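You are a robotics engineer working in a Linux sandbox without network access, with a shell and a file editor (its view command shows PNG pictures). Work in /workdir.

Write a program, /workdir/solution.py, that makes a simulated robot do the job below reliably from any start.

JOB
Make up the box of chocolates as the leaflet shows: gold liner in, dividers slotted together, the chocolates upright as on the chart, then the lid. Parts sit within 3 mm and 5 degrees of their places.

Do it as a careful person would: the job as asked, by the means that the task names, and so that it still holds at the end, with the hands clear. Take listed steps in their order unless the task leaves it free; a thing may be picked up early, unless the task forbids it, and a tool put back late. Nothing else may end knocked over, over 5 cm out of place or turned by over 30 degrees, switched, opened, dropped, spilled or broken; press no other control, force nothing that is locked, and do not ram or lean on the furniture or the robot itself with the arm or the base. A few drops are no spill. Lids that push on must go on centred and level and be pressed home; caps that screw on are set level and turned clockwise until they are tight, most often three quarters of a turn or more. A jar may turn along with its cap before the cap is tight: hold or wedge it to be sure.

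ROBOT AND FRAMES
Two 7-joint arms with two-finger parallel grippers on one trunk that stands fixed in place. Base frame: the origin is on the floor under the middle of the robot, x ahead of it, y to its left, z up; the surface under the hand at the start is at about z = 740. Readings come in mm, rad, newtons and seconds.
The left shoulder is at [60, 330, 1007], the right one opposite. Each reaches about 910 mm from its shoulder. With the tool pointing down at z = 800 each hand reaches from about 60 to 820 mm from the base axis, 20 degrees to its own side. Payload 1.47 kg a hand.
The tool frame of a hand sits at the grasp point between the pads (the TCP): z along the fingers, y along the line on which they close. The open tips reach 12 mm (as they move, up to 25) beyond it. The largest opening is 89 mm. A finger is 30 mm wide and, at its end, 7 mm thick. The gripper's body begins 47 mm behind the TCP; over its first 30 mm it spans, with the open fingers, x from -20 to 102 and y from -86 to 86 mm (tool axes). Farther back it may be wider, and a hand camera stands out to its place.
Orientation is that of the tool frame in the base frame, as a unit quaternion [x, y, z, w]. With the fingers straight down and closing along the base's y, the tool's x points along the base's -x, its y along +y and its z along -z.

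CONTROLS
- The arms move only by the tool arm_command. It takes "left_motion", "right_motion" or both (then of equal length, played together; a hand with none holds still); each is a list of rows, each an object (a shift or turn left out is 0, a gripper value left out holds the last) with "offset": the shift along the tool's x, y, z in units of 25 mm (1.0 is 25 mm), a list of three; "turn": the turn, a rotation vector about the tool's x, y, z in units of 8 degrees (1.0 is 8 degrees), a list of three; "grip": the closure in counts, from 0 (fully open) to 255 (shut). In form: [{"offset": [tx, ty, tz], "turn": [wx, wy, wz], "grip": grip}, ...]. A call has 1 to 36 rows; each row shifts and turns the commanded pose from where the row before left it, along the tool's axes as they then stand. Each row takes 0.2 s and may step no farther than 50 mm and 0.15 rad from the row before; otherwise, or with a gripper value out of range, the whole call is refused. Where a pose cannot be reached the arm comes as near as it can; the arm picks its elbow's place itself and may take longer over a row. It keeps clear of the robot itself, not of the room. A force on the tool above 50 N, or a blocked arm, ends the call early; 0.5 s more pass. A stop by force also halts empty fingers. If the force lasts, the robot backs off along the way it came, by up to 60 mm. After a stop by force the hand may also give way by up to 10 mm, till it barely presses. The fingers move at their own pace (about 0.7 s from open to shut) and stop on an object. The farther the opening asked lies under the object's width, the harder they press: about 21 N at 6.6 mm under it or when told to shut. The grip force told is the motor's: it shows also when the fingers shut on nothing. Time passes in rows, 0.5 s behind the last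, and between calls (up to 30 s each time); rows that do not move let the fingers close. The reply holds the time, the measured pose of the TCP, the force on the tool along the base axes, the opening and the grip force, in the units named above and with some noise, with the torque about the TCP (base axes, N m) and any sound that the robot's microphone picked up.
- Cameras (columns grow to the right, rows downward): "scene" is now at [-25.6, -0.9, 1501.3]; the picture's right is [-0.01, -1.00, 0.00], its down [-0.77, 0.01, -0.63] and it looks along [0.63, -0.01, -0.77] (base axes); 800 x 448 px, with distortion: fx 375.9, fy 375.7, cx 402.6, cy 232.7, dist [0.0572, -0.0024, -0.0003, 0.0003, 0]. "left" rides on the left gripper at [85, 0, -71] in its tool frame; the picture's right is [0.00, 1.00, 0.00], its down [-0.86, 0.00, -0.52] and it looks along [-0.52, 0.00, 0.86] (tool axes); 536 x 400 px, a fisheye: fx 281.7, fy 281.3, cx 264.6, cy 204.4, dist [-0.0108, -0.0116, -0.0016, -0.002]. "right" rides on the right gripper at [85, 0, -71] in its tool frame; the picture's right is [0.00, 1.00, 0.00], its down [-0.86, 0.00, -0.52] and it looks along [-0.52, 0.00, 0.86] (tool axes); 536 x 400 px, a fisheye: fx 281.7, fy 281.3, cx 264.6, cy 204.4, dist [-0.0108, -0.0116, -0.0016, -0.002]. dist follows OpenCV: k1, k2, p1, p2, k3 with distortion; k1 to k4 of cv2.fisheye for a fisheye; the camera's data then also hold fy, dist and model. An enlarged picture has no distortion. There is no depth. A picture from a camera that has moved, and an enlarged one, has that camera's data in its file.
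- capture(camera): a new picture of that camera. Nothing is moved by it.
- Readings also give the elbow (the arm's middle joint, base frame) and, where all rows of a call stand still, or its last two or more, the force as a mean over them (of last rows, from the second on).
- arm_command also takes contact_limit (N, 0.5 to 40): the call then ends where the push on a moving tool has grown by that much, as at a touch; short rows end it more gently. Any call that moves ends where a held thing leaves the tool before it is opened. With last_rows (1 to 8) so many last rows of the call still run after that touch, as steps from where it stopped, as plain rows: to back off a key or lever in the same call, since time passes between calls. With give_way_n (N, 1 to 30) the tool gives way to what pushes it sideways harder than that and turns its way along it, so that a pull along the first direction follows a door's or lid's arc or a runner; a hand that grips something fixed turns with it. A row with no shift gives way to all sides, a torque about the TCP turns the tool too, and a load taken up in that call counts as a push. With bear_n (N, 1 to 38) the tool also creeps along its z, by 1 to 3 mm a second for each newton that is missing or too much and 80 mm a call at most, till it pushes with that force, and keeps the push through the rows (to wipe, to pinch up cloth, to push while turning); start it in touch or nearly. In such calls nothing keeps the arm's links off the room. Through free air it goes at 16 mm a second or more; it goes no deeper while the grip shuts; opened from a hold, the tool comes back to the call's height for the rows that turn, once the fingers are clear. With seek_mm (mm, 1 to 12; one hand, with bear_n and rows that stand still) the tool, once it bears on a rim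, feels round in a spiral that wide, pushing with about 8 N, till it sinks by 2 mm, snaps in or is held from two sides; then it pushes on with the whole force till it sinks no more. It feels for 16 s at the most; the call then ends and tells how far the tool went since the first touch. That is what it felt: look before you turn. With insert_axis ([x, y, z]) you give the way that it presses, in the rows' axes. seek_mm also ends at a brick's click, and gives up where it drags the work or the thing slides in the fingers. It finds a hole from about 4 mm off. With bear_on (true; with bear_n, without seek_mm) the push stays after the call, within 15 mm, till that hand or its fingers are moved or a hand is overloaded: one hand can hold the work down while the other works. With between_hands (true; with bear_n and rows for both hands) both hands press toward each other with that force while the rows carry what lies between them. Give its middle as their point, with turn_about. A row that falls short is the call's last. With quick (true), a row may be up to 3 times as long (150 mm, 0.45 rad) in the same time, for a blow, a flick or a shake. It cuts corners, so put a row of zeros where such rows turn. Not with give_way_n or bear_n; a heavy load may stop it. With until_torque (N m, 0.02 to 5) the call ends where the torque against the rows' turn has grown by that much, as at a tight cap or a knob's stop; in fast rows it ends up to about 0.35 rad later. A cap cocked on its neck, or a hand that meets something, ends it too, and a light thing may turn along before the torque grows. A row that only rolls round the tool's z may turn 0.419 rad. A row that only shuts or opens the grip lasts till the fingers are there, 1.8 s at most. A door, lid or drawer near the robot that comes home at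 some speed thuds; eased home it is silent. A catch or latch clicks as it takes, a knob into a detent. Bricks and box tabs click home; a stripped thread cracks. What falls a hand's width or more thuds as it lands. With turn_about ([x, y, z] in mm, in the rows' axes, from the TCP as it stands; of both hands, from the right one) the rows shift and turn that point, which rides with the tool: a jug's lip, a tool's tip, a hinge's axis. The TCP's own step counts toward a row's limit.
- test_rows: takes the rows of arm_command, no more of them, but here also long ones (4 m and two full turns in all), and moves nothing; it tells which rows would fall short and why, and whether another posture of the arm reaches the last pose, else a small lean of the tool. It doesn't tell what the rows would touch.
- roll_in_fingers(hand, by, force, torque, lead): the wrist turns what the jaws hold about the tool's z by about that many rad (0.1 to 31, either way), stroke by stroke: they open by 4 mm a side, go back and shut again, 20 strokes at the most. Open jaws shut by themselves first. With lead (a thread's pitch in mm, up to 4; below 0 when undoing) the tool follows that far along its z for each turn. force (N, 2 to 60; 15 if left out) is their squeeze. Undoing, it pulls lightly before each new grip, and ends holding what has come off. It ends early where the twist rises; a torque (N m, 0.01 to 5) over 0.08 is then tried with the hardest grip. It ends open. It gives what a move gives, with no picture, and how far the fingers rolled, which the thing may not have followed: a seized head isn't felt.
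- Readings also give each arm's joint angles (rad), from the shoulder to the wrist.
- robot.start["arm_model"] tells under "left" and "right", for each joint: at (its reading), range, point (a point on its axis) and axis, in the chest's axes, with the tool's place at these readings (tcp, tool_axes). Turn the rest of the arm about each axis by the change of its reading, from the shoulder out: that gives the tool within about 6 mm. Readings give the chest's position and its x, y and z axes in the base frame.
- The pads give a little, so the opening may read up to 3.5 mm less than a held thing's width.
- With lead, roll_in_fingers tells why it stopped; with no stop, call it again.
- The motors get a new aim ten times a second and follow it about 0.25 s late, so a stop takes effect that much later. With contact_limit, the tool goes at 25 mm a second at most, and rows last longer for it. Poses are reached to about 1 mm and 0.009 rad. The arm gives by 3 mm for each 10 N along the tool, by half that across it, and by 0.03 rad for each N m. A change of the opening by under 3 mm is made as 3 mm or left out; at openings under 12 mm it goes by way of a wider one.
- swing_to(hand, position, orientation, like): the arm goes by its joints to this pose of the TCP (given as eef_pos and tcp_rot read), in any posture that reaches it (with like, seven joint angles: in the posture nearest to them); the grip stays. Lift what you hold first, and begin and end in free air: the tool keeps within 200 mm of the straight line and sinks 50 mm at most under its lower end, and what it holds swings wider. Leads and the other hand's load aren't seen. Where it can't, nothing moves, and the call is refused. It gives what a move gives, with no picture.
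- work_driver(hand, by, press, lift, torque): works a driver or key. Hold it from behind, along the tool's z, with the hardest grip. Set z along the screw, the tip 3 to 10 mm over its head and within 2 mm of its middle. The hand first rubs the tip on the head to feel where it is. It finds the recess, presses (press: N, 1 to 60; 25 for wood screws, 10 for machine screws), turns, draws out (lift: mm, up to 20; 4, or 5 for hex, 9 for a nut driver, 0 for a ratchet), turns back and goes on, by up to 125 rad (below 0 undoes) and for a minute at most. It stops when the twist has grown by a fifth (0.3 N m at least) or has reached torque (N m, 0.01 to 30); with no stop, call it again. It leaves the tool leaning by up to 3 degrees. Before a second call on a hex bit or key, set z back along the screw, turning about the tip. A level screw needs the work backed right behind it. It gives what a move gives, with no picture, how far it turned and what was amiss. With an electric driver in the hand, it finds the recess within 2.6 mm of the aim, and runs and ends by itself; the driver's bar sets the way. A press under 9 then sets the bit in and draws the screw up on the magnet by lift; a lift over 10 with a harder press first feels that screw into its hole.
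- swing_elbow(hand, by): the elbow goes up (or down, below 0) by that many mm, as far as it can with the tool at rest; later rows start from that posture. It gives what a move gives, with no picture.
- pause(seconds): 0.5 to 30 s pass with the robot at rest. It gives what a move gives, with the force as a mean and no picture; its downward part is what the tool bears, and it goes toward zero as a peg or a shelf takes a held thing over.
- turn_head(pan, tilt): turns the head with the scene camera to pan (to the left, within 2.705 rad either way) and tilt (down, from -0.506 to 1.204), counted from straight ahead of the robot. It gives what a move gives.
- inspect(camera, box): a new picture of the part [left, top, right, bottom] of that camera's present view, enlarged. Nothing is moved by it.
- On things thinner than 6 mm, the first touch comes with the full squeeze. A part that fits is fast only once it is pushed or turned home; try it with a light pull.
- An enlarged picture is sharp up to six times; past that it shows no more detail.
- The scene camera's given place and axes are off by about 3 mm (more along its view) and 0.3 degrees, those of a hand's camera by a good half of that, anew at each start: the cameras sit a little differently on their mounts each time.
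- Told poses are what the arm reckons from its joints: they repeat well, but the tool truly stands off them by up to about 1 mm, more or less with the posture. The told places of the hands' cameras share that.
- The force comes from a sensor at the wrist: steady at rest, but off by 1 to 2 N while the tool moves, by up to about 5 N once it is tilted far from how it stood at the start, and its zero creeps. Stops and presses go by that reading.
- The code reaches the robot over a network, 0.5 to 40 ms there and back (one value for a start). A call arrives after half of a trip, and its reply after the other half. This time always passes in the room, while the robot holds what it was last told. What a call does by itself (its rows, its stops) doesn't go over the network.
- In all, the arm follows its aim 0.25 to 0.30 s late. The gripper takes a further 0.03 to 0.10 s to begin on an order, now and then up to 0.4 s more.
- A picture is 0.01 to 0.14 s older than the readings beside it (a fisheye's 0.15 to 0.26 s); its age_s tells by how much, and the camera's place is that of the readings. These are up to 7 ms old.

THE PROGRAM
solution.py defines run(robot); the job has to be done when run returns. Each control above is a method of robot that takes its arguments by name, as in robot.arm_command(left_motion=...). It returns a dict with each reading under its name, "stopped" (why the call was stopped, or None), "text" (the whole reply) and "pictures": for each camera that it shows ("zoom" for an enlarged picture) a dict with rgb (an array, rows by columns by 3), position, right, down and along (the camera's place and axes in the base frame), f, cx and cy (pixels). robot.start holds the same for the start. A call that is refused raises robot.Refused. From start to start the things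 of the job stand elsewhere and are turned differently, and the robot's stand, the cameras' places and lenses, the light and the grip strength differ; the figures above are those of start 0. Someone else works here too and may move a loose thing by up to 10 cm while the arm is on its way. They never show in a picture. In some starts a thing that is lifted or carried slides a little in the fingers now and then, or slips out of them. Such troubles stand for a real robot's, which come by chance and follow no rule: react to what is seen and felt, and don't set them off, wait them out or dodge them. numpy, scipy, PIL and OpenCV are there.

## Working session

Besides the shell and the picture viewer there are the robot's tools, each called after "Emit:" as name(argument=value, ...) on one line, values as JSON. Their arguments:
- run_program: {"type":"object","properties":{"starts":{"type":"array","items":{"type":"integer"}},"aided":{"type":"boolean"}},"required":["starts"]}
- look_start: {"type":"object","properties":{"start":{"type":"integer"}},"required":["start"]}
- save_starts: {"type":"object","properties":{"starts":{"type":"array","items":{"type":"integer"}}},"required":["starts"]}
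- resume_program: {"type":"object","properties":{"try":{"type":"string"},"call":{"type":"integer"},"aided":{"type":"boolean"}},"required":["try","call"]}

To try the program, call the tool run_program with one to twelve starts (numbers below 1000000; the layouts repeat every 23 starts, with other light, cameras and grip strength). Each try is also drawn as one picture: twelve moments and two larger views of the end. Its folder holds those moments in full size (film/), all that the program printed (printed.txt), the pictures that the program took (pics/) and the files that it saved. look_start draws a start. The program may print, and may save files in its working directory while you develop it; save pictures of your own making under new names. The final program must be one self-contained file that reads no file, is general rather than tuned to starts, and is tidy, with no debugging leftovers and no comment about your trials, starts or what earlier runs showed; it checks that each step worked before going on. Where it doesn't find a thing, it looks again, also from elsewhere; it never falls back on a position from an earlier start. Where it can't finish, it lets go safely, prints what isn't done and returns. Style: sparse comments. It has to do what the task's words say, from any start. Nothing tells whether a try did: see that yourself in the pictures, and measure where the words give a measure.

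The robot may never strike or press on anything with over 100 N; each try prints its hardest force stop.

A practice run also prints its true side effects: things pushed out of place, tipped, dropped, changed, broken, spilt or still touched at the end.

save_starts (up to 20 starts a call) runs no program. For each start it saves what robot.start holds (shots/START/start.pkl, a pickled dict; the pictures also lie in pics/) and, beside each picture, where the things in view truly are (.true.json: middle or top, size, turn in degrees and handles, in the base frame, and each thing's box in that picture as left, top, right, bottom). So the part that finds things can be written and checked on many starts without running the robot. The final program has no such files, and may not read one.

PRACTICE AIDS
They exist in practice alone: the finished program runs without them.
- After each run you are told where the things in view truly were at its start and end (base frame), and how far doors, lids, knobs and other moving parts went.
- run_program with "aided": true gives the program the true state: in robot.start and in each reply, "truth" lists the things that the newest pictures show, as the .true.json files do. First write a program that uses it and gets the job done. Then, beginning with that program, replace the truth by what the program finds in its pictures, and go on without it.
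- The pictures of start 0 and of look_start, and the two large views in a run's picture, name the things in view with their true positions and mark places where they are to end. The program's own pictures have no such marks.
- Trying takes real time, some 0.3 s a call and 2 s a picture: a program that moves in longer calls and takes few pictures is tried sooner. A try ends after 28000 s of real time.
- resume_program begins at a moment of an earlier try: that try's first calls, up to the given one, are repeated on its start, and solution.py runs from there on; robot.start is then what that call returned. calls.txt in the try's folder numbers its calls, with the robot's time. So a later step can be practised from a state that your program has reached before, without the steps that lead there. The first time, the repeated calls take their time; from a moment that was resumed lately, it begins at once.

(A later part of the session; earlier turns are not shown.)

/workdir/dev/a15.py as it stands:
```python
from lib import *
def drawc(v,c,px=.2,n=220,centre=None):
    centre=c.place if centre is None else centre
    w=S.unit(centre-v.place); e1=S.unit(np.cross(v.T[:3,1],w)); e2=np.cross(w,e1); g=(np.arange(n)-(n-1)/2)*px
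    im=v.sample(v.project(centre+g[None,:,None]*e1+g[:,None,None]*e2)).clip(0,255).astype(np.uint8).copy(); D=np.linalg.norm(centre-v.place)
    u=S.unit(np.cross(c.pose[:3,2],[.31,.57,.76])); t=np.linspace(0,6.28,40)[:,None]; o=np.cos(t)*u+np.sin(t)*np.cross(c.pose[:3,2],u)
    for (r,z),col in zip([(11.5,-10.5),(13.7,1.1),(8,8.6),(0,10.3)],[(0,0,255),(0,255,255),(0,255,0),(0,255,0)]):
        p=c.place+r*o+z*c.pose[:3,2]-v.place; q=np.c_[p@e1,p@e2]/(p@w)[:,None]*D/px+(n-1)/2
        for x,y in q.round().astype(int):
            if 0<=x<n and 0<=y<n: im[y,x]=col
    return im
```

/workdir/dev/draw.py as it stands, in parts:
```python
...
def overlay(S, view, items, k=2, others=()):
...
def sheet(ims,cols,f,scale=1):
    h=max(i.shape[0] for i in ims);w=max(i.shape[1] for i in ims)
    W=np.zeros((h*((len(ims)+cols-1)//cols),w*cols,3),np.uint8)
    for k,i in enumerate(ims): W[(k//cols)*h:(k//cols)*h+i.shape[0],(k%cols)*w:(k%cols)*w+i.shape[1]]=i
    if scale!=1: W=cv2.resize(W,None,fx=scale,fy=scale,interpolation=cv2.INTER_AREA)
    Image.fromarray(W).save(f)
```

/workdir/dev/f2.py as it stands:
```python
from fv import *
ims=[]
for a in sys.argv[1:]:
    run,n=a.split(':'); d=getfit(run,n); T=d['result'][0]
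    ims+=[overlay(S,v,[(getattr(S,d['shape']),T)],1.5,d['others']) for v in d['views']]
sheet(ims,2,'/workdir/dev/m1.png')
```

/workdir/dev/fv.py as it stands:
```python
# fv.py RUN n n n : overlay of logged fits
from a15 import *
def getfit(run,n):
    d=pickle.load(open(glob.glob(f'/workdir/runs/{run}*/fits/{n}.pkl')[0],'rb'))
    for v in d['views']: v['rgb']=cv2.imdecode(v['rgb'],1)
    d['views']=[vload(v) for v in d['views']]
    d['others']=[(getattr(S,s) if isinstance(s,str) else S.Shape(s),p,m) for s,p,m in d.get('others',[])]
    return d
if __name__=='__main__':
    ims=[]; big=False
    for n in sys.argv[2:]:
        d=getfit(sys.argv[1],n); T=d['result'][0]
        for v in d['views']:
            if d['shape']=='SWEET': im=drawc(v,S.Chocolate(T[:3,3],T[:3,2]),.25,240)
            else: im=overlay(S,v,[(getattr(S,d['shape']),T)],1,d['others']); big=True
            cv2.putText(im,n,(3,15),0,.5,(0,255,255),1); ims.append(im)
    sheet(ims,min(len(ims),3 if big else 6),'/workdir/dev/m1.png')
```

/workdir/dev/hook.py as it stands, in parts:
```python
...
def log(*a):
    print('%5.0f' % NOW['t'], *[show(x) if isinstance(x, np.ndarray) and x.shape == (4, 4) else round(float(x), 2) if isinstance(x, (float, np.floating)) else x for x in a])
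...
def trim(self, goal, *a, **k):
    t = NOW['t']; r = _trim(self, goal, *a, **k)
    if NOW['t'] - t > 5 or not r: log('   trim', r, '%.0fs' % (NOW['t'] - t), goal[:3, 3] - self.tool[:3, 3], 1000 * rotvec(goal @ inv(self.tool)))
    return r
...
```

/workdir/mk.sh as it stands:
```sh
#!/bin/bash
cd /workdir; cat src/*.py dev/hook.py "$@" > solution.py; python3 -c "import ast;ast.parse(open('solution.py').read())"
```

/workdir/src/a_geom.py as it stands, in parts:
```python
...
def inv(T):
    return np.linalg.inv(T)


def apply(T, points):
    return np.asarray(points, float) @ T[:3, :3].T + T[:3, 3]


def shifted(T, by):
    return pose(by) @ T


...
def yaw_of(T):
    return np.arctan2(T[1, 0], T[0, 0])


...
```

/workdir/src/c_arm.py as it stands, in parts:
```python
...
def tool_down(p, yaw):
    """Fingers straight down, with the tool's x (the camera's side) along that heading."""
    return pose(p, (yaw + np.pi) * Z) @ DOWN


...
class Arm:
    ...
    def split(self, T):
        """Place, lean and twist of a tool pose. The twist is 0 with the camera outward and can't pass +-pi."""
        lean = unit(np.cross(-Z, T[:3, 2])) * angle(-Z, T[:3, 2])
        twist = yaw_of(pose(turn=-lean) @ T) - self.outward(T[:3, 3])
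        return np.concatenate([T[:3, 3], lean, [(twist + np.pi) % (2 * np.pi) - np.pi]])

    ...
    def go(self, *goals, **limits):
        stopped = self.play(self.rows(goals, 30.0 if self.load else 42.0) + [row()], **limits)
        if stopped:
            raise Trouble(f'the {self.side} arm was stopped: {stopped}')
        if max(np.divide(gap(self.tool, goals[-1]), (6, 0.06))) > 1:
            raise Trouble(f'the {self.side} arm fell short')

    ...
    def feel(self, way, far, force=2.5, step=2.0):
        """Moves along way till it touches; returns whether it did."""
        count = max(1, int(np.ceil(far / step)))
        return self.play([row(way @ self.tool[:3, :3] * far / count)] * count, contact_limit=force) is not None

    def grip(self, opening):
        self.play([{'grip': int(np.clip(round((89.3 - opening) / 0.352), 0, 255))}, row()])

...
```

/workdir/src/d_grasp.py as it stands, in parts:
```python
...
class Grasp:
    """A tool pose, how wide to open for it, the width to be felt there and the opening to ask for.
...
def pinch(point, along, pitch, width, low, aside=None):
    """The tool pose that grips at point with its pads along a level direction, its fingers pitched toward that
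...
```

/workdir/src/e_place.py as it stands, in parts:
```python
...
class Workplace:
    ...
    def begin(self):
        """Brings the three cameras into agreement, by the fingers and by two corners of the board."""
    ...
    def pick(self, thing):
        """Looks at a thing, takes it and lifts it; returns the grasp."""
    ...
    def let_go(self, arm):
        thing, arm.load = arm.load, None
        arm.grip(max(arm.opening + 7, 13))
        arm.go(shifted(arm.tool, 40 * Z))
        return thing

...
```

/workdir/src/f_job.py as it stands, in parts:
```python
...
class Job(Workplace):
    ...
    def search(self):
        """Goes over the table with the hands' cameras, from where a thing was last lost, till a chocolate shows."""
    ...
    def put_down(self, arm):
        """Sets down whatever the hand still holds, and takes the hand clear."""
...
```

View /workdir/dev/m2.png

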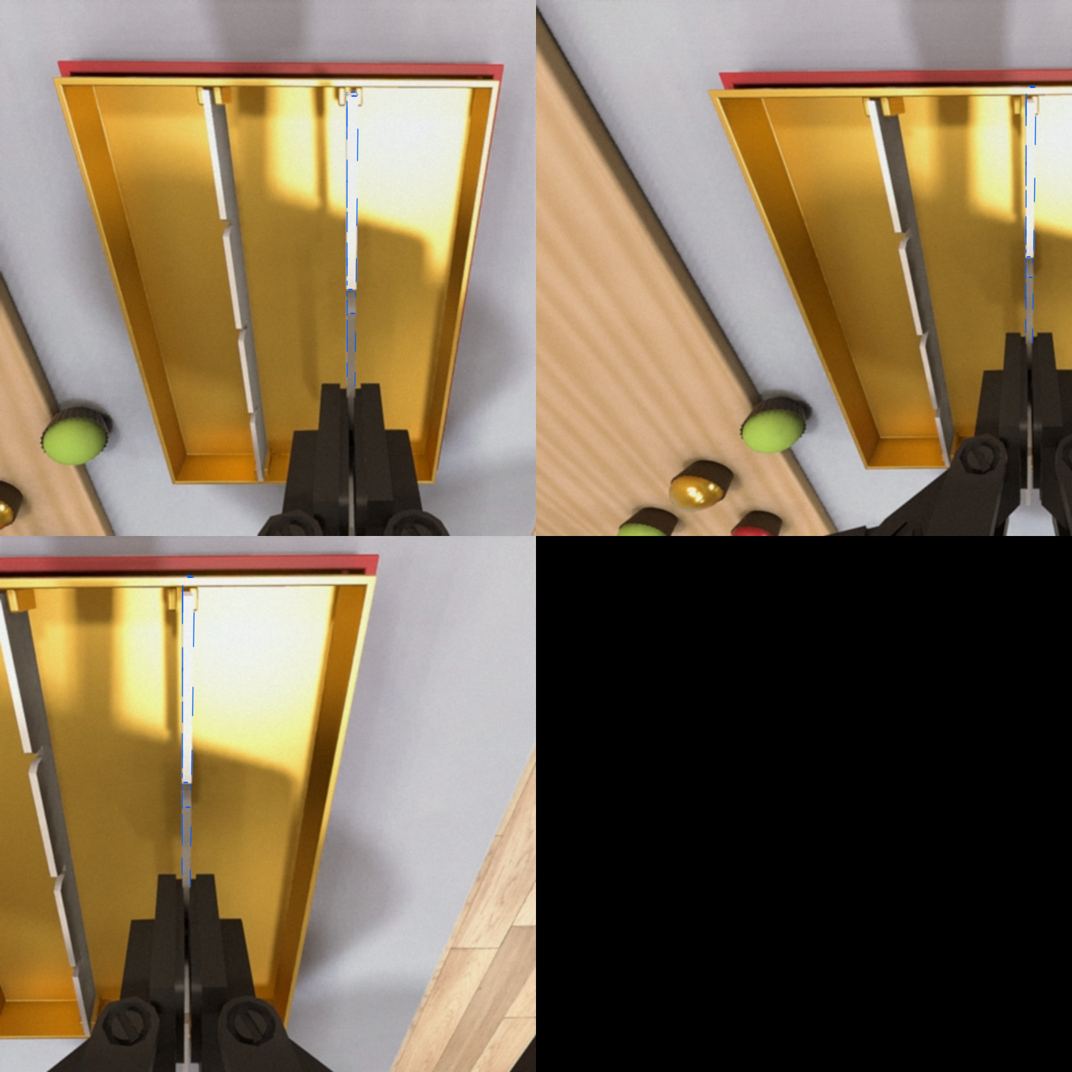

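```bash
cd /workdir && grep -n "see_load\|lowered\|TROUBLE\|picked\|touch\|stop\|DROP" runs/032_start104/log.txt | sed 's/stopped in row \([0-9]*\) ([a-z]* hand): the force on the tool changed by as much as was asked; the commanded[^[]*/touch \1 /' | cut -c1-150 | sed -n 8,60p
```

```text
19:   96   lowered [-0.13 -0.07 -0.04] [ 0.2  -0.21 -0.07]
26:  122   picked right w 1.9 N 24.9 split [-0.    0.    0.    1.48] stretch 487 turn None
27:  122 DROP at row 0 of 16
28:  123   TROUBLE the long divider slipped in the fingers
45:  242   picked right w 1.9 N 24.8 split [-0.    0.    0.    1.48] stretch 487 turn None
47:  246    fit #25 see_load LONG [-0.02 -0.16 -0.27] [-0.01  0.06 -0.1 ] q 0.97
49:  247    fit #27 see_load LONG [-0.04  0.02 -0.01] [-0.04  0.1  -0.02] q 0.97
50:  255    stop right touch 19 [390.    0.1 781.6] F [-0.2  0.5 -0.1] w 1.9
51:  255   lowered [-0.19 -0.67  1.07] [-0.08 -0.16 -0.03]
59:  282   picked right w 1.9 N 24.0 split [-0.01  0.01  0.    1.49] stretch 519 turn None
60:  282 DROP at row 0 of 17
61:  283   TROUBLE the long divider slipped in the fingers
72:  338   picked right w 1.9 N 24.9 split [ 0.01 -0.01  0.    1.49] stretch 513 turn None
74:  343    fit #37 see_load LONG [ 1.94 -0.23 -2.29] [ 0.03  0.72 -0.08] q 1.0
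76:  344    fit #39 see_load LONG [ 1.84  0.12 -3.32] [-0.03  0.45 -0.14] q 1.0
77:  350    stop right touch 2 [347.2  -3.3 798. ] F [-0.1  0.1  1. ] w 1.9
78:  350   lowered [-0.13 -0.24 21.95] [-0.04  0.09 -0.03]
80:  353    fit #41 see_load LONG [1.4  0.   0.06] [-0.   -0.02  0.01] q 0.9
82:  355    fit #43 see_load LONG [-0.36  0.02 -1.31] [-0.04  0.16 -0.04] q 0.92
84:  366    stop right touch 3 [347.2  -5.2 796.1] F [-0.1  0.2 -0.6] w 1.9
85:  366   lowered [ 0.44  0.04 21.28] [-0.06  0.07  0.07]
87:  369    fit #45 see_load LONG [ 0.47 -0.05 -0.16] [0.   0.11 0.01] q 1.0
89:  371    fit #47 see_load LONG [-0.05  0.06  0.2 ] [-0.    0.02  0.01] q 0.92
90:  375    stop right touch 2 [345.3  -4.8 796.2] F [-0.6 -0.2  0. ] w 1.9
91:  375   lowered [-0.86 -0.89 21.46] [-0.16  0.12 -0.01]
93:  378    fit #49 see_load LONG [ 1.49 -0.1  -2.97] [0.01 1.2  0.09] q 0.9
95:  380    fit #51 see_load LONG [0.48 0.05 0.36] [-0.   -0.06 -0.01] q 0.92
97:  386    stop right touch 3 [347.3  -8.  794. ] F [-0.2  0.5  1. ] w 1.9
98:  386   lowered [ 1.23  0.94 21.79] [-0.06 -0.16 -0.08]
100:  389    fit #53 see_load LONG [-2.83 -0.06  4.87] [-0.02 -0.42 -0.06] q 0.91
102:  391    fit #55 see_load LONG [-3.12 -0.03  5.71] [-0.06 -1.11  0.04] q 0.97
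104:  402    stop right touch 9 [346.5  -0.7 795.9] F [0.  0.5 0.2] w 1.9
105:  402   lowered [-1.17  0.66 13.15] [0.05 0.21 0.07]
107:  404    fit #57 see_load LONG [-0.16  0.06  0.28] [-0.01 -0.06  0.01] q 1.0
109:  406    fit #59 see_load LONG [ 2.27  0.13 -5.43] [-0.12 -0.34 -0.14] q 0.98
111:  414    stop right touch 5 [345.1  -3.6 795.8] F [-0.2 -0.2  0.3] w 1.9
112:  414   lowered [ 0.94 -0.74 18.49] [-0.04 -0.16 -0.08]
113:  416   TROUBLE the long divider doesn't go home
117:  427   picked right w 1.9 N 24.7 split [ 0.01 -0.01  0.    1.49] stretch 513 turn None
119:  438    fit #61 see_load LONG [ 0.73 -0.16 -0.92] [0.04 0.32 0.02] q 1.0
121:  439    fit #63 see_load LONG [-2.35  0.07  3.85] [-0.05 -1.1   0.11] q 1.0
123:  448    stop right touch 6 [346.2  -1.6 797.5] F [-0.3  0.3  0. ] w 1.9
124:  448   lowered [-0.49 -0.06 17.3 ] [-0.21  0.17 -0.07]
126:  451    fit #65 see_load LONG [-0.97 -0.03  1.5 ] [-0.02 -0.56 -0.05] q 1.0
128:  453    fit #67 see_load LONG [-0.02  0.01 -0.02] [ 0.   -0.01  0.03] q 0.98
129:  457    stop right touch 7 [346.2  -0.1 798.1] F [0.  0.5 0.2] w 1.9
130:  457   lowered [-0.14  0.51 16.28] [-0.14  0.19 -0.  ]
132:  460    fit #69 see_load LONG [-1.14 -0.05  2.05] [ 0.   -0.53 -0.02] q 1.0
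134:  461    fit #71 see_load LONG [ 0.01  0.01 -0.04] [-0.02 -0.02  0.02] q 0.98
136:  474    stop right touch 5 [344.1   2.3 802.7] F [-0.2  0.1 -0.5] w 1.9
137:  474   lowered [-1.38 -0.97 18.92] [-0.   -0.23 -0.02]
139:  477    fit #73 see_load LONG [-0.05 -0.02  0.08] [-0.   -0.09 -0.01] q 1.0
141:  478    fit #75 see_load LONG [ 0.18  0.07 -0.32] [-0.02  0.01  0.02] q 0.97
```

```bash
cd /workdir/dev && python3 f2.py 032_start104:37 032_start104:39 && python3 -c "
from PIL import Image; i=Image.open('m1.png'); print(i.size); i.resize((i.size[0]*2//3,i.size[1]*2//3)).save('m2.png')"
```

```text
(1608, 1608)
```

View /workdir/dev/m2.png

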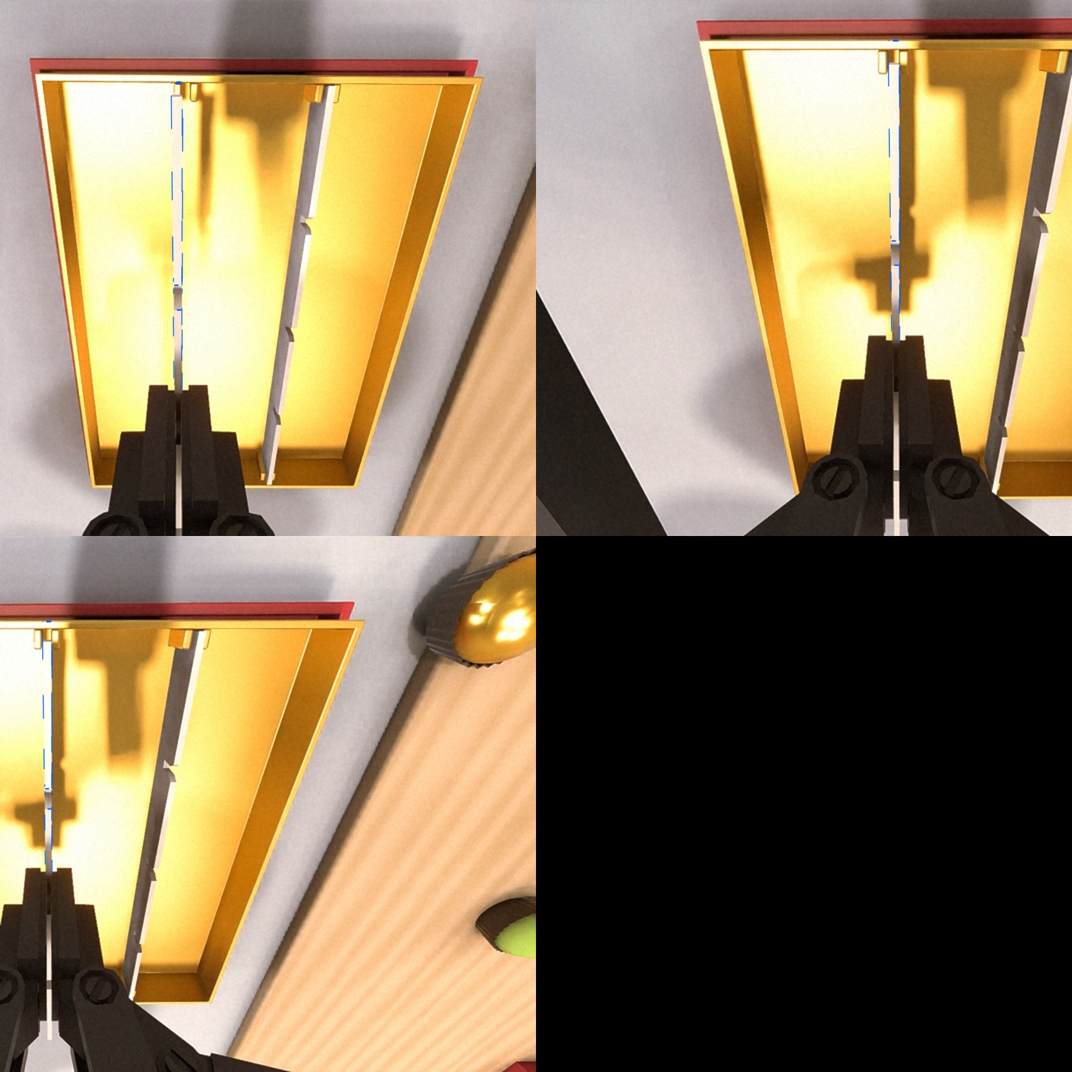

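```bash
cd /workdir && ls runs | tail -60 | tr '\n' ' '; echo; for d in runs/02[4-9]* runs/03[01]*; do grep -H "see_load\|slipped" $d/log.txt 2>/dev/null | python3 -c "
import sys,re
for l in sys.stdin:
    m=re.search(r'see_load.*?\[(.*?)\] \[(.*?)\]',l)
    if m:
        a=[float(x) for x in m.group(1).split()]; b=[float(x) for x in m.group(2).split()]
        if 'LONG' in l or 'SHORT' in l:
            if max(map(abs,a))>1.0: print(l.strip()[5:130])
        elif 'LINER' in l or 'LID' in l or 'BOX' in l:
            if max(map(abs,a))>1.5: print(l.strip()[5:130])
        elif max(map(abs,b))>1.5: print(l.strip()[5:130])
    elif 'slipped' in l: print(l.strip()[5:130])
"; done | head -70
```

```text
012_start37 013_start38 013_start39 013_start40 013_start41 013_start42 013_start43 013_start44 013_start45 013_start46 013_start47 013_start48 014_start49 014_start51 014_start55 014_start60 014_start64 014_start71 015_start7 016_start7 017_start7 018_start7 019_start12 020_start12 021_start100 022_start101 022_start102 022_start103 023_start102 023_start103 024_start101 024_start102 024_start103 025_start104 025_start105 025_start106 025_start107 025_start108 025_start109 025_start110 025_start111 025_start112 025_start113 025_start114 025_start115 026_start104 026_start113 027_start104 027_start111 027_start113 028_start104 028_start107 029_start104 030_start104 031_start104 031_start110 032_start102 032_start104 032_start111 032_start113 
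024_start101/log.txt:   90    fit #11 see_load LINER [-2.17 -0.08  1.48] [ 3.63 -0.01  1.01] q 0.92
024_start101/log.txt:  232    fit #37 see_load SHORT [3.08 0.14 0.03] [ 0.01 -0.    0.08] q 1.0
024_start101/log.txt:    raise Trouble(f'the {self.load.name} slipped in the fingers')
024_start101/log.txt:<run_path>.Trouble: the short divider slipped in the fingers
024_start103/log.txt:   96    fit #11 see_load LINER [-2.29  0.17  1.33] [-0.79 -0.08 -0.09] q 0.98
024_start103/log.txt:  266    fit #53 see_load gold foil [432.32  55.45 788.12] [-0.86 -1.21 -1.77] tilt 5 q 2.83
024_start103/log.txt:  292    fit #58 see_load green tea [390.41  16.08 788.04] [-1.13  0.78 -1.75] tilt 3 q 4.48
024_start103/log.txt:  314    fit #63 see_load green tea [476.5  -26.26 790.12] [-0.97  0.95 -1.62] tilt 2 q 4.32
024_start103/log.txt:  335    fit #68 see_load None [473.59  58.97 787.99] [-1.67  0.84 -2.06] tilt 2 q 3.19
024_start103/log.txt:  387    fit #78 see_load strawberry [432.58  15.46 789.27] [-1.46  1.25 -1.78] tilt 2 q 3.56
024_start103/log.txt:  470    fit #92 see_load raspberry [391.19 -66.87 788.31] [-0.97  1.01 -1.91] tilt 2 q 3.51
025_start104/log.txt:  165    fit #26 see_load LONG [ 1.16 -0.1   0.46] [-0.01 -0.1  -0.07] q 1.0
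025_start104/log.txt:  312    fit #58 see_load gold foil [367.77  64.49 787.36] [-0.61 -1.21 -2.1 ] tilt 3 q 2.92
025_start104/log.txt:  339    fit #63 see_load green tea [410.13 -17.69 786.75] [-1.02  1.07 -1.62] tilt 4 q 4.28
025_start104/log.txt:  361    fit #68 see_load green tea [325.45  24.   788.88] [-1.82  1.49 -1.41] tilt 2 q 4.4
025_start104/log.txt:  416    fit #78 see_load strawberry [367.69  23.82 786.39] [-1.11  0.86 -1.91] tilt 4 q 3.61
025_start104/log.txt:  580    fit #105 see_load gold foil [367.77 -60.04 787.93] [-1.19  1.65 -2.55] tilt 2 q 2.86
025_start105/log.txt:  129    fit #19 see_load LONG [ 1.24 -0.05  0.11] [ 0.    0.07 -0.02] q 0.96
025_start105/log.txt:  172   TROUBLE the long divider slipped in the fingers
025_start105/log.txt:  331   TROUBLE the short divider slipped in the fingers
025_start105/log.txt:  488    fit #69 see_load white [376.9  -36.96 788.86] [-1.18  1.33 -1.64] tilt 3 q 4.86
025_start105/log.txt:  513    fit #74 see_load green tea [461.94 -37.32 789.66] [-1.26  1.14 -1.82] tilt 2 q 4.18
025_start105/log.txt:  533    fit #79 see_load green tea [377.26   5.3  788.91] [-1.08  1.04 -1.63] tilt 1 q 4.67
025_start105/log.txt:  577    fit #89 see_load strawberry [420.26   3.07 787.36] [-0.15  0.02 -3.59] tilt 2 q 4.18
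025_start105/log.txt:  600    fit #94 see_load strawberry [420.23 -37.67 788.2 ] [-1.23  0.95 -1.55] tilt 4 q 3.58
025_start105/log.txt:  695    fit #106 see_load dark [379.   -81.72 785.42] [-1.21 -1.06 -1.66] tilt 2 q 3.09
025_start105/log.txt:  839    fit #129 see_load LID [-0.46 -0.02  2.59] [ 0.07  0.21 -0.03] q 0.85
025_start105/log.txt:  868    fit #135 see_load LID [-0.47 -0.1   3.3 ] [-0.04  0.08 -0.14] q 0.82
025_start106/log.txt:  126    fit #19 see_load LONG [ 1.68  0.09 -0.47] [-0.01  0.13  0.06] q 1.0
025_start106/log.txt:  295    fit #62 see_load green tea [390.94 -35.98 786.94] [-1.38 -1.4  -1.75] tilt 0 q 3.29
025_start106/log.txt:  338    fit #69 see_load raspberry [474.49   8.77 787.58] [-1.44  0.58 -1.56] tilt 2 q 3.25
025_start106/log.txt:  524   TROUBLE the chocolate slipped in the fingers
025_start107/log.txt:  344    fit #69 see_load gold foil [566.14 -63.31 796.15] [-0.39  0.68 -2.05] tilt 1 q 2.83
025_start107/log.txt:  384    fit #76 see_load None [609.19  61.85 795.84] [-1.34 -0.41 -1.76] tilt 5 q 2.74
025_start107/log.txt:  429    fit #86 see_load green tea [607.08 -20.5  795.62] [-1.34  0.72 -2.08] tilt 1 q 3.24
025_start107/log.txt:  484    fit #96 see_load strawberry [566.72 -20.46 797.75] [-1.11  1.06 -1.63] tilt 3 q 2.56
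025_start107/log.txt:  554    fit #107 see_load dark [606.89  20.93 798.36] [-1.4   1.1  -1.74] tilt 3 q 3.67
025_start107/log.txt:  700    fit #129 see_load LID [-1.58  0.01  5.08] [ 0.09  0.55 -0.14] q 0.9
025_start107/log.txt:  759    fit #137 see_load LID [-1.5  -0.06  6.28] [-0.11 -1.29 -0.02] q 0.88
025_start108/log.txt:  267    fit #47 see_load SHORT [ 1.31 -0.08  0.  ] [ 0.02  0.02 -0.06] q 1.0
025_start108/log.txt:  511    fit #88 see_load gold foil [ 430.98 -128.72  788.36] [-1.62 -0.88 -1.55] tilt 3 q 2.99
025_start109/log.txt:   85   TROUBLE the liner slipped in the fingers
025_start109/log.txt:  132    fit #16 see_load LINER [-0.16  0.19  1.53] [-0.86  0.43 -0.06] q 0.99
025_start109/log.txt:  185    fit #30 see_load LONG [ 2.96  0.02 -0.  ] [ 0.   -0.14  0.01] q 0.66
025_start109/log.txt:  195    fit #32 see_load LONG [ 1.66 -0.05  0.01] [-0.    0.03 -0.02] q 0.68
025_start109/log.txt:  196    fit #34 see_load LONG [-4.29 -0.02 -0.24] [-0.    0.03 -0.  ] q 0.86
025_start109/log.txt:  204    fit #36 see_load LONG [2.58 0.01 0.05] [ 0.   -0.06 -0.  ] q 0.73
025_start109/log.txt:  206    fit #38 see_load LONG [-2.93  0.    0.37] [ 0.   -0.08  0.  ] q 0.8
025_start109/log.txt:  213    fit #40 see_load LONG [ 2.82  0.01 -0.  ] [ 0.   -0.06  0.01] q 0.73
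025_start109/log.txt:  214    fit #42 see_load LONG [-2.89 -0.01  0.02] [-0.   -0.01 -0.02] q 0.73
025_start109/log.txt:  223    fit #44 see_load LONG [2.72 0.01 0.04] [ 0.   -0.07 -0.01] q 0.73
025_start109/log.txt:  224    fit #46 see_load LONG [ 2.56  0.   -0.07] [ 0.    0.01 -0.02] q 0.68
025_start109/log.txt:  268    fit #50 see_load LONG [ 2.4   0.01 -0.04] [ 0.    0.01 -0.  ] q 0.71
025_start109/log.txt:  282    fit #54 see_load LONG [ 1.18 -0.02 -0.06] [-0.    0.01 -0.03] q 0.68
025_start109/log.txt:  289    fit #58 see_load LONG [1.49 0.01 0.04] [ 0.   -0.01  0.02] q 0.7
025_start109/log.txt:  302    fit #62 see_load LONG [ 1.15 -0.02 -0.03] [-0.    0.01 -0.02] q 0.66
025_start109/log.txt:  368    fit #70 see_load LONG [ 1.65  0.05 -0.07] [0.   0.01 0.03] q 0.64
025_start109/log.txt:  375    fit #72 see_load LONG [-1.01 -0.03  0.01] [-0.   -0.    0.02] q 0.65
025_start109/log.txt:  394    fit #76 see_load LONG [-1.08 -0.04  0.08] [-0.   -0.02 -0.02] q 0.65
025_start109/log.txt:  404    fit #80 see_load LONG [-1.08  0.   -0.  ] [ 0.   -0.   -0.01] q 0.65
025_start109/log.txt:  453    fit #88 see_load LONG [-1.6   0.04 -0.03] [0.   0.01 0.  ] q 0.74
025_start109/log.txt:  454    fit #90 see_load LONG [ 1.52 -0.02 -0.  ] [-0.  0. -0.] q 0.7
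025_start109/log.txt:  482    fit #96 see_load LONG [-1.05 -0.03  0.02] [-0.   -0.   -0.02] q 0.7
025_start109/log.txt:  484    fit #98 see_load LONG [1.66 0.02 0.05] [ 0.   -0.01 -0.02] q 0.63
025_start109/log.txt:  500    fit #104 see_load LONG [-1.26  0.03  0.03] [ 0.   -0.01  0.01] q 0.7
025_start109/log.txt:  502    fit #106 see_load LONG [ 1.08 -0.02  0.04] [-0.   -0.01  0.02] q 0.65
025_start109/log.txt:  546   TROUBLE the long divider slipped in the fingers
025_start109/log.txt:  655   TROUBLE the short divider slipped in the fingers
025_start109/log.txt:  750    fit #133 see_load green tea [398.16 -68.32 785.61] [-1.53  1.17 -1.4 ] tilt 3 q 4.19
025_start110/log.txt:   92    fit #11 see_load LINER [0.05 0.09 1.82] [-0.94  0.58 -0.03] q 0.98Exception ignored on flushing sys.stdout:
BrokenPipeError: [Errno 32] Broken pipe
Exception ignored on flushing sys.stdout:
BrokenPipeError: [Errno 32] Broken pipe
Exception ignored on flushing sys.stdout:
BrokenPipeError: [Errno 32] Broken pipe
Exception ignored on flushing sys.stdout:
BrokenPipeError: [Errno 32] Broken pipe
Exception ignored on flushing sys.stdout:
BrokenPipeError: [Errno 32] Broken pipe
Exception ignored on flushing sys.stdout:
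BrokenPipeError: [Errno 32] Broken pipe
Exception ignored on flushing sys.stdout:
BrokenPipeError: [Errno 32] Broken pipe
Exception ignored on flushing sys.stdout:
BrokenPipeError: [Errno 32] Broken pipe
Exception ignored on flushing sys.stdout:
BrokenPipeError: [Errno 32] Broken pipe
Exception ignored on flushing sys.stdout:
BrokenPipeError: [Errno 32] Broken pipe
Exception ignored on flushing sys.stdout:
BrokenPipeError: [Errno 32] Broken pipe
Exception ignored on flushing sys.stdout:
BrokenPipeError: [Errno 32] Broken pipe
```

```bash
cd /workdir && sed -n '/fit #25/,/fit #52/p' runs/025_start109/log.txt | sed 's/stopped in row \([0-9]*\) ([a-z]* hand): the force on the tool changed by as much as was asked; the commanded[^[]*/touch \1 /' | grep -v see_base | cut -c1-150; cd dev; python3 - <<'E'
from fv import *
ims=[]
for n in (30,34,50):
    d=getfit('025_start109',n); T=d['result'][0]
    v=d['views'][0]; ims.append(overlay(S,v,[(S.LONG,T)],1.0,d['others']))
sheet(ims,3,'/workdir/dev/m1.png')
E
```

```text
  172    fit #25 locate LONG [0.67 0.14 0.31] [-0.1   0.04  0.03] q 0.75
  172    fit #26 locate LONG [ 0.03 -0.05 -0.11] [ 0.17  0.02 -0.02] q 0.7
  180   picked right w 1.9 N 24.7 split [ 0.   -0.02  0.    1.4 ] stretch 538 turn None
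  183    fit #28 see_load LONG [ 0.83 -0.02 -0.03] [-0.    0.02 -0.01] q 0.73
  185    fit #30 see_load LONG [ 2.96  0.02 -0.  ] [ 0.   -0.14  0.01] q 0.66
  191    trim True 6s [-0.02 -0.05  0.36] [ 3.96 -1.14  0.82]
  192    stop right touch 3 [460.8 -88.6 800.1] F [ 0.3 -0.1  0.6] w 1.9
  192   lowered [-0.11  0.12 20.33] [-0.07 -0.22 -0.05]
  195    fit #32 see_load LONG [ 1.66 -0.05  0.01] [-0.    0.03 -0.02] q 0.68
  196    fit #34 see_load LONG [-4.29 -0.02 -0.24] [-0.    0.03 -0.  ] q 0.86
  202    stop right touch 3 [461.2 -86.2 800.2] F [0.2 0.1 0.9] w 1.9
  202   lowered [-0.01  0.54 20.63] [ 0.04  0.08 -0.05]
  204    fit #36 see_load LONG [2.58 0.01 0.05] [ 0.   -0.06 -0.  ] q 0.73
  206    fit #38 see_load LONG [-2.93  0.    0.37] [ 0.   -0.08  0.  ] q 0.8
  210    stop right touch 3 [460.6 -86.  800.7] F [ 0.2 -0.2  0.8] w 1.9
  210   lowered [ 0.15  0.14 20.5 ] [ 0.19 -0.08 -0.07]
  213    fit #40 see_load LONG [ 2.82  0.01 -0.  ] [ 0.   -0.06  0.01] q 0.73
  214    fit #42 see_load LONG [-2.89 -0.01  0.02] [-0.   -0.01 -0.02] q 0.73
  220    stop right touch 3 [460.4 -85.7 800.3] F [ 0.4 -0.1  0.7] w 1.9
  220   lowered [ 0.02  0.06 19.99] [-0.08 -0.1  -0.02]
  223    fit #44 see_load LONG [2.72 0.01 0.04] [ 0.   -0.07 -0.01] q 0.73
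  224    fit #46 see_load LONG [ 2.56  0.   -0.07] [ 0.    0.01 -0.02] q 0.68
  245    trim True 21s [ 0.02  0.18 -0.58] [-6.66  1.64 -1.  ]
  246    stop right touch 3 [460.4 -91.1 800.9] F [ 0.5 -0.2  0.8] w 1.9
  246   lowered [-0.15  0.25 20.71] [0.1  0.22 0.06]
  247   TROUBLE the long divider doesn't go home
  257 look_round 11 box [437.78 -84.79 739.3 ] [ 0.93  1.   90.48] board [694.74  30.03 740.  ] [-0.01  0.   -0.05]
  257 fit_divider long divider [ 303.29 -522.84  965.58]
  257   picked right w 1.9 N 24.4 split [ 0.   -0.02  0.    1.4 ] stretch 538 turn None
  266    fit #48 see_load LONG [ 0.48 -0.02 -0.05] [-0.    0.01 -0.01] q 0.68
  268    fit #50 see_load LONG [ 2.4   0.01 -0.04] [ 0.    0.01 -0.  ] q 0.71
  276    trim True 8s [ 0.05 -0.16  0.3 ] [-5.89 -0.84  0.27]
  277    stop right touch 3 [460.3 -93.8 800.8] F [ 0.4 -0.3  0.7] w 1.9
  277   lowered [-0.37  0.04 20.53] [-0.05  0.18 -0.01]
  280    fit #52 see_load LONG [0.06 0.02 0.02] [ 0.   -0.    0.02] q 0.71
```

View /workdir/dev/m1.png

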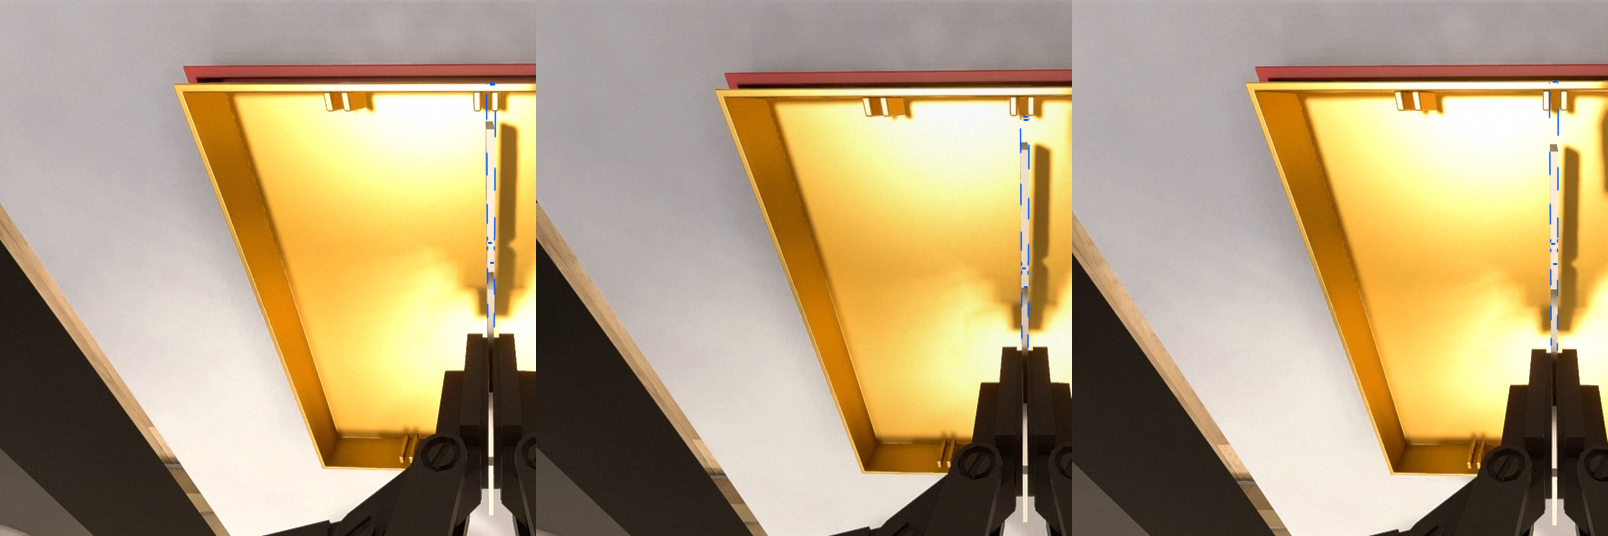

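```bash
cd /workdir && cat > dev/e23.py <<'E'

def face_grasps(T):
    for side in (-1, 1):
        yield Grasp(T @ pinch(np.array([0, 0, 18]), side * X, 0, 2, 10.5), 13, 2.0, 0, 0, 1.5)
def work(self):
    self.begin()
    k = 0
    def where(arm, d):
        r = self.robot.capture(camera=arm.side)
        t = r.get('truth'); t = t if isinstance(t, list) else (t or {}).get('things', [])
        t = min((x for x in t if x['name'] == d.name), key=lambda x: np.linalg.norm(x['centre'] - d.middle), default=None)
        return t and (apply(inv(d.pose), t['centre']) - 9 * Z, t['tilt'])
    for cycle in range(22):
        if k > 4: break
        d = self.dividers[k]
        try:
            g = self.pick(d); arm = g.arm
            home = shifted(arm.tool, -20 * Z)
            a = where(arm, d)
            up = shifted(arm.tool, 50 * Z)
            away = tool_down([430, 0, up[2, 3]], yaw_of(up))
            arm.go(up, away)
            b = where(arm, d)
            arm.go(up, shifted(home, 16 * Z))
            log('CYCLE', cycle, d.name, 'depth', -inv(arm.hold)[2, 3] + 18 + 25, a, b, where(arm, d))
            arm.trim(shifted(home, 14 * Z), 0.25, 0.003)
            arm.feel(-Z, 14, 3.0)
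            self.let_go(arm)
        except Trouble as t:
            log('LOST', cycle, t, arm.tool[:3, 3], arm.opening, where(arm, d))
            arm.load = None; d.pose = None; k += 1
            arm.grip(13); arm.go(shifted(arm.tool, 40 * Z))
    for arm in self.arms: self.put_down(arm)
Job.work = work
E
./mk.sh dev/e23.py
```

```text
(no output)
```

Emit:
run_program(starts=[105,109,112,114], aided=true)

```text
start 105: the program ran to its end; ended at 751 s after 516 calls; force stops 0; side effects: none; picture: runs/033_start105/film.png
truly, at the start (base frame, mm): red box bottom middle [635.0, -120.0, 754.0], turned -90.0 degrees; gold liner middle [787.0, 130.0, 758.0], turned -90.0 degrees; long divider middle [670.0, -380.0, 762.0], turned -90.0 degrees; long divider middle [700.0, -380.0, 762.0], turned -90.0 degrees; short divider middle [580.0, -380.0, 762.0], turned -90.0 degrees; short divider middle [610.0, -380.0, 762.0], turned -90.0 degrees; short divider middle [640.0, -380.0, 762.0], turned -90.0 degrees; raspberry chocolate middle [610.0, 63.0, 758.0], turned -90.0 degrees; white chocolate middle [397.0, 149.0, 750.0], turned -98.0 degrees; green tea chocolate middle [591.0, 11.0, 758.0], turned 168.0 degrees; dark chocolate middle [560.0, 290.0, 758.0], turned -36.0 degrees; gold foil chocolate middle [530.0, -92.0, 758.0], turned 57.0 degrees; strawberry chocolate middle [595.0, 146.0, 758.0], turned 0.0 degrees; strawberry chocolate middle [668.0, 137.0, 758.0], turned -115.0 degrees; gold foil chocolate middle [781.0, -114.0, 760.0], turned -25.0 degrees; dark chocolate middle [748.0, 271.0, 758.0], turned -134.0 degrees
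truly, at the end (base frame, mm): red box bottom middle [635.0, -120.0, 754.0], turned -90.0 degrees; gold liner middle [787.0, 130.0, 758.0], turned -90.0 degrees; long divider middle [451.0, -32.0, 749.0], turned -91.0 degrees; long divider middle [489.0, -85.0, 749.0], turned -92.0 degrees; short divider middle [465.0, -87.0, 749.0], turned -90.0 degrees; short divider middle [600.0, -380.0, 761.0], turned -90.0 degrees; short divider middle [638.0, -379.0, 762.0], turned -89.0 degrees; raspberry chocolate middle [610.0, 63.0, 758.0], turned -90.0 degrees; white chocolate middle [397.0, 149.0, 750.0], turned -98.0 degrees; green tea chocolate middle [591.0, 11.0, 758.0], turned 168.0 degrees; dark chocolate middle [560.0, 290.0, 758.0], turned -36.0 degrees; gold foil chocolate middle [530.0, -92.0, 758.0], turned 57.0 degrees; strawberry chocolate middle [595.0, 146.0, 758.0], turned 0.0 degrees; strawberry chocolate middle [668.0, 137.0, 758.0], turned -115.0 degrees; gold foil chocolate middle [781.0, -114.0, 760.0], turned -25.0 degrees; dark chocolate middle [748.0, 271.0, 758.0], turned -134.0 degrees

start 109: the program ran to its end; ended at 54 s after 37 calls; force stops 0; side effects: none; picture: runs/033_start109/film.png
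truly, at the start (base frame, mm): red box bottom middle [603.0, 21.0, 754.0], turned -26.0 degrees; gold liner middle [787.0, 280.0, 758.0], turned -90.0 degrees; long divider middle [670.0, -230.0, 762.0], turned -90.0 degrees; long divider middle [700.0, -230.0, 762.0], turned -90.0 degrees; short divider middle [580.0, -230.0, 762.0], turned -90.0 degrees; short divider middle [610.0, -230.0, 762.0], turned -90.0 degrees; short divider middle [640.0, -230.0, 762.0], turned -90.0 degrees; raspberry chocolate middle [564.0, 150.0, 758.0], turned 90.0 degrees; white chocolate middle [546.0, 320.0, 758.0], turned -65.0 degrees; green tea chocolate middle [534.0, 250.0, 758.0], turned 131.0 degrees; dark chocolate middle [551.0, 450.0, 758.0], turned -169.0 degrees; gold foil chocolate middle [612.0, 270.0, 758.0], turned 154.0 degrees; strawberry chocolate middle [538.0, 381.0, 758.0], turned 86.0 degrees; strawberry chocolate middle [640.0, 326.0, 758.0], turned -85.0 degrees; gold foil chocolate middle [780.0, -87.0, 758.0], turned 46.0 degrees; dark chocolate middle [768.0, 414.0, 758.0], turned 155.0 degrees
truly, at the end (base frame, mm): red box bottom middle [603.0, 21.0, 754.0], turned -26.0 degrees; gold liner middle [787.0, 280.0, 758.0], turned -90.0 degrees; long divider middle [670.0, -230.0, 762.0], turned -90.0 degrees; long divider middle [700.0, -230.0, 762.0], turned -90.0 degrees; short divider middle [580.0, -230.0, 762.0], turned -90.0 degrees; short divider middle [610.0, -230.0, 762.0], turned -90.0 degrees; short divider middle [640.0, -230.0, 762.0], turned -90.0 degrees; raspberry chocolate middle [564.0, 150.0, 758.0], turned 90.0 degrees; white chocolate middle [546.0, 320.0, 758.0], turned -65.0 degrees; green tea chocolate middle [534.0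, 250.0, 758.0], turned 131.0 degrees; dark chocolate middle [551.0, 450.0, 758.0], turned -169.0 degrees; gold foil chocolate middle [612.0, 270.0, 758.0], turned 154.0 degrees; strawberry chocolate middle [538.0, 381.0, 758.0], turned 86.0 degrees; strawberry chocolate middle [640.0, 326.0, 758.0], turned -85.0 degrees; gold foil chocolate middle [780.0, -87.0, 758.0], turned 46.0 degrees; dark chocolate middle [768.0, 414.0, 758.0], turned 155.0 degrees

start 112: the program ran to its end; ended at 693 s after 416 calls; force stops 0; side effects: none; picture: runs/033_start112/film.png
truly, at the start (base frame, mm): red box bottom middle [430.0, -83.0, 752.0], turned -174.0 degrees; gold liner middle [797.0, 270.0, 758.0], turned -23.0 degrees; long divider middle [620.0, -330.0, 762.0], turned -90.0 degrees; long divider middle [650.0, -330.0, 762.0], turned -90.0 degrees; short divider middle [530.0, -330.0, 762.0], turned -90.0 degrees; short divider middle [560.0, -330.0, 762.0], turned -90.0 degrees; short divider middle [590.0, -330.0, 762.0], turned -90.0 degrees; raspberry chocolate middle [622.0, 165.0, 758.0], turned 18.0 degrees; white chocolate middle [437.0, 211.0, 750.0], turned -152.0 degrees; green tea chocolate middle [463.0, 116.0, 754.0], turned 158.0 degrees; dark chocolate middle [560.0, 325.0, 758.0], turned -90.0 degrees; gold foil chocolate middle [491.0, 67.0, 758.0], turned 169.0 degrees; strawberry chocolate middle [462.0, 318.0, 754.0], turned 15.0 degrees; strawberry chocolate middle [544.0, 193.0, 758.0], turned 64.0 degrees; gold foil chocolate middle [733.0, 30.0, 760.0], turned -108.0 degrees; dark chocolate middle [654.0, 333.0, 758.0], turned 172.0 degrees
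truly, at the end (base frame, mm): red box bottom middle [430.0, -83.0, 752.0], turned -174.0 degrees; gold liner middle [797.0, 270.0, 758.0], turned -23.0 degrees; long divider middle [611.0, -330.0, 761.0], turned -90.0 degrees; long divider middle [503.0, -124.0, 764.0], turned -91.0 degrees; short divider middle [521.0, -329.0, 761.0], turned -89.0 degrees; short divider middle [552.0, -329.0, 761.0], turned -89.0 degrees; short divider middle [582.0, -329.0, 761.0], turned -90.0 degrees; raspberry chocolate middle [622.0, 165.0, 758.0], turned 18.0 degrees; white chocolate middle [437.0, 211.0, 750.0], turned -152.0 degrees; green tea chocolate middle [463.0, 116.0, 754.0], turned 158.0 degrees; dark chocolate middle [560.0, 325.0, 758.0], turned -90.0 degrees; gold foil chocolate middle [491.0, 67.0, 758.0], turned 169.0 degrees; strawberry chocolate middle [462.0, 318.0, 754.0], turned 14.0 degrees; strawberry chocolate middle [544.0, 193.0, 758.0], turned 64.0 degrees; gold foil chocolate middle [733.0, 32.0, 760.0], turned -105.0 degrees; dark chocolate middle [654.0, 333.0, 758.0], turned 172.0 degrees

start 114: the program ran to its end; ended at 555 s after 400 calls; force stops 0; side effects: none; picture: runs/033_start114/film.png
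truly, at the start (base frame, mm): red box bottom middle [625.0, -42.0, 754.0], turned 1.0 degrees; gold liner middle [805.0, 291.0, 758.0], turned 18.0 degrees; long divider middle [670.0, -280.0, 762.0], turned -90.0 degrees; long divider middle [700.0, -280.0, 762.0], turned -90.0 degrees; short divider middle [580.0, -280.0, 762.0], turned -90.0 degrees; short divider middle [610.0, -280.0, 762.0], turned -90.0 degrees; short divider middle [640.0, -280.0, 762.0], turned -90.0 degrees; raspberry chocolate middle [587.0, 116.0, 758.0], turned -130.0 degrees; white chocolate middle [482.0, 297.0, 750.0], turned -25.0 degrees; green tea chocolate middle [611.0, 66.0, 758.0], turned 142.0 degrees; dark chocolate middle [585.0, 393.0, 758.0], turned 71.0 degrees; gold foil chocolate middle [495.0, 77.0, 750.0], turned 77.0 degrees; strawberry chocolate middle [664.0, 242.0, 758.0], turned -2.0 degrees; strawberry chocolate middle [561.0, 277.0, 758.0], turned 38.0 degrees; gold foil chocolate middle [743.0, 91.0, 758.0], turned -125.0 degrees; dark chocolate middle [670.0, 375.0, 758.0], turned -90.0 degrees
truly, at the end (base frame, mm): red box bottom middle [625.0, -42.0, 754.0], turned 1.0 degrees; gold liner middle [805.0, 291.0, 758.0], turned 18.0 degrees; long divider middle [655.0, -280.0, 761.0], turned -90.0 degrees; long divider middle [701.0, -281.0, 761.0], turned -90.0 degrees; short divider middle [565.0, -276.0, 761.0], turned -91.0 degrees; short divider middle [611.0, -280.0, 761.0], turned -91.0 degrees; short divider middle [471.0, -55.0, 749.0], turned -91.0 degrees; raspberry chocolate middle [587.0, 116.0, 758.0], turned -130.0 degrees; white chocolate middle [482.0, 297.0, 750.0], turned -25.0 degrees; green tea chocolate middle [611.0, 66.0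, 758.0], turned 142.0 degrees; dark chocolate middle [585.0, 393.0, 758.0], turned 71.0 degrees; gold foil chocolate middle [495.0, 77.0, 750.0], turned 77.0 degrees; strawberry chocolate middle [664.0, 242.0, 758.0], turned -2.0 degrees; strawberry chocolate middle [561.0, 277.0, 758.0], turned 38.0 degrees; gold foil chocolate middle [743.0, 91.0, 758.0], turned -126.0 degrees; dark chocolate middle [670.0, 375.0, 758.0], turned -90.0 degrees
```

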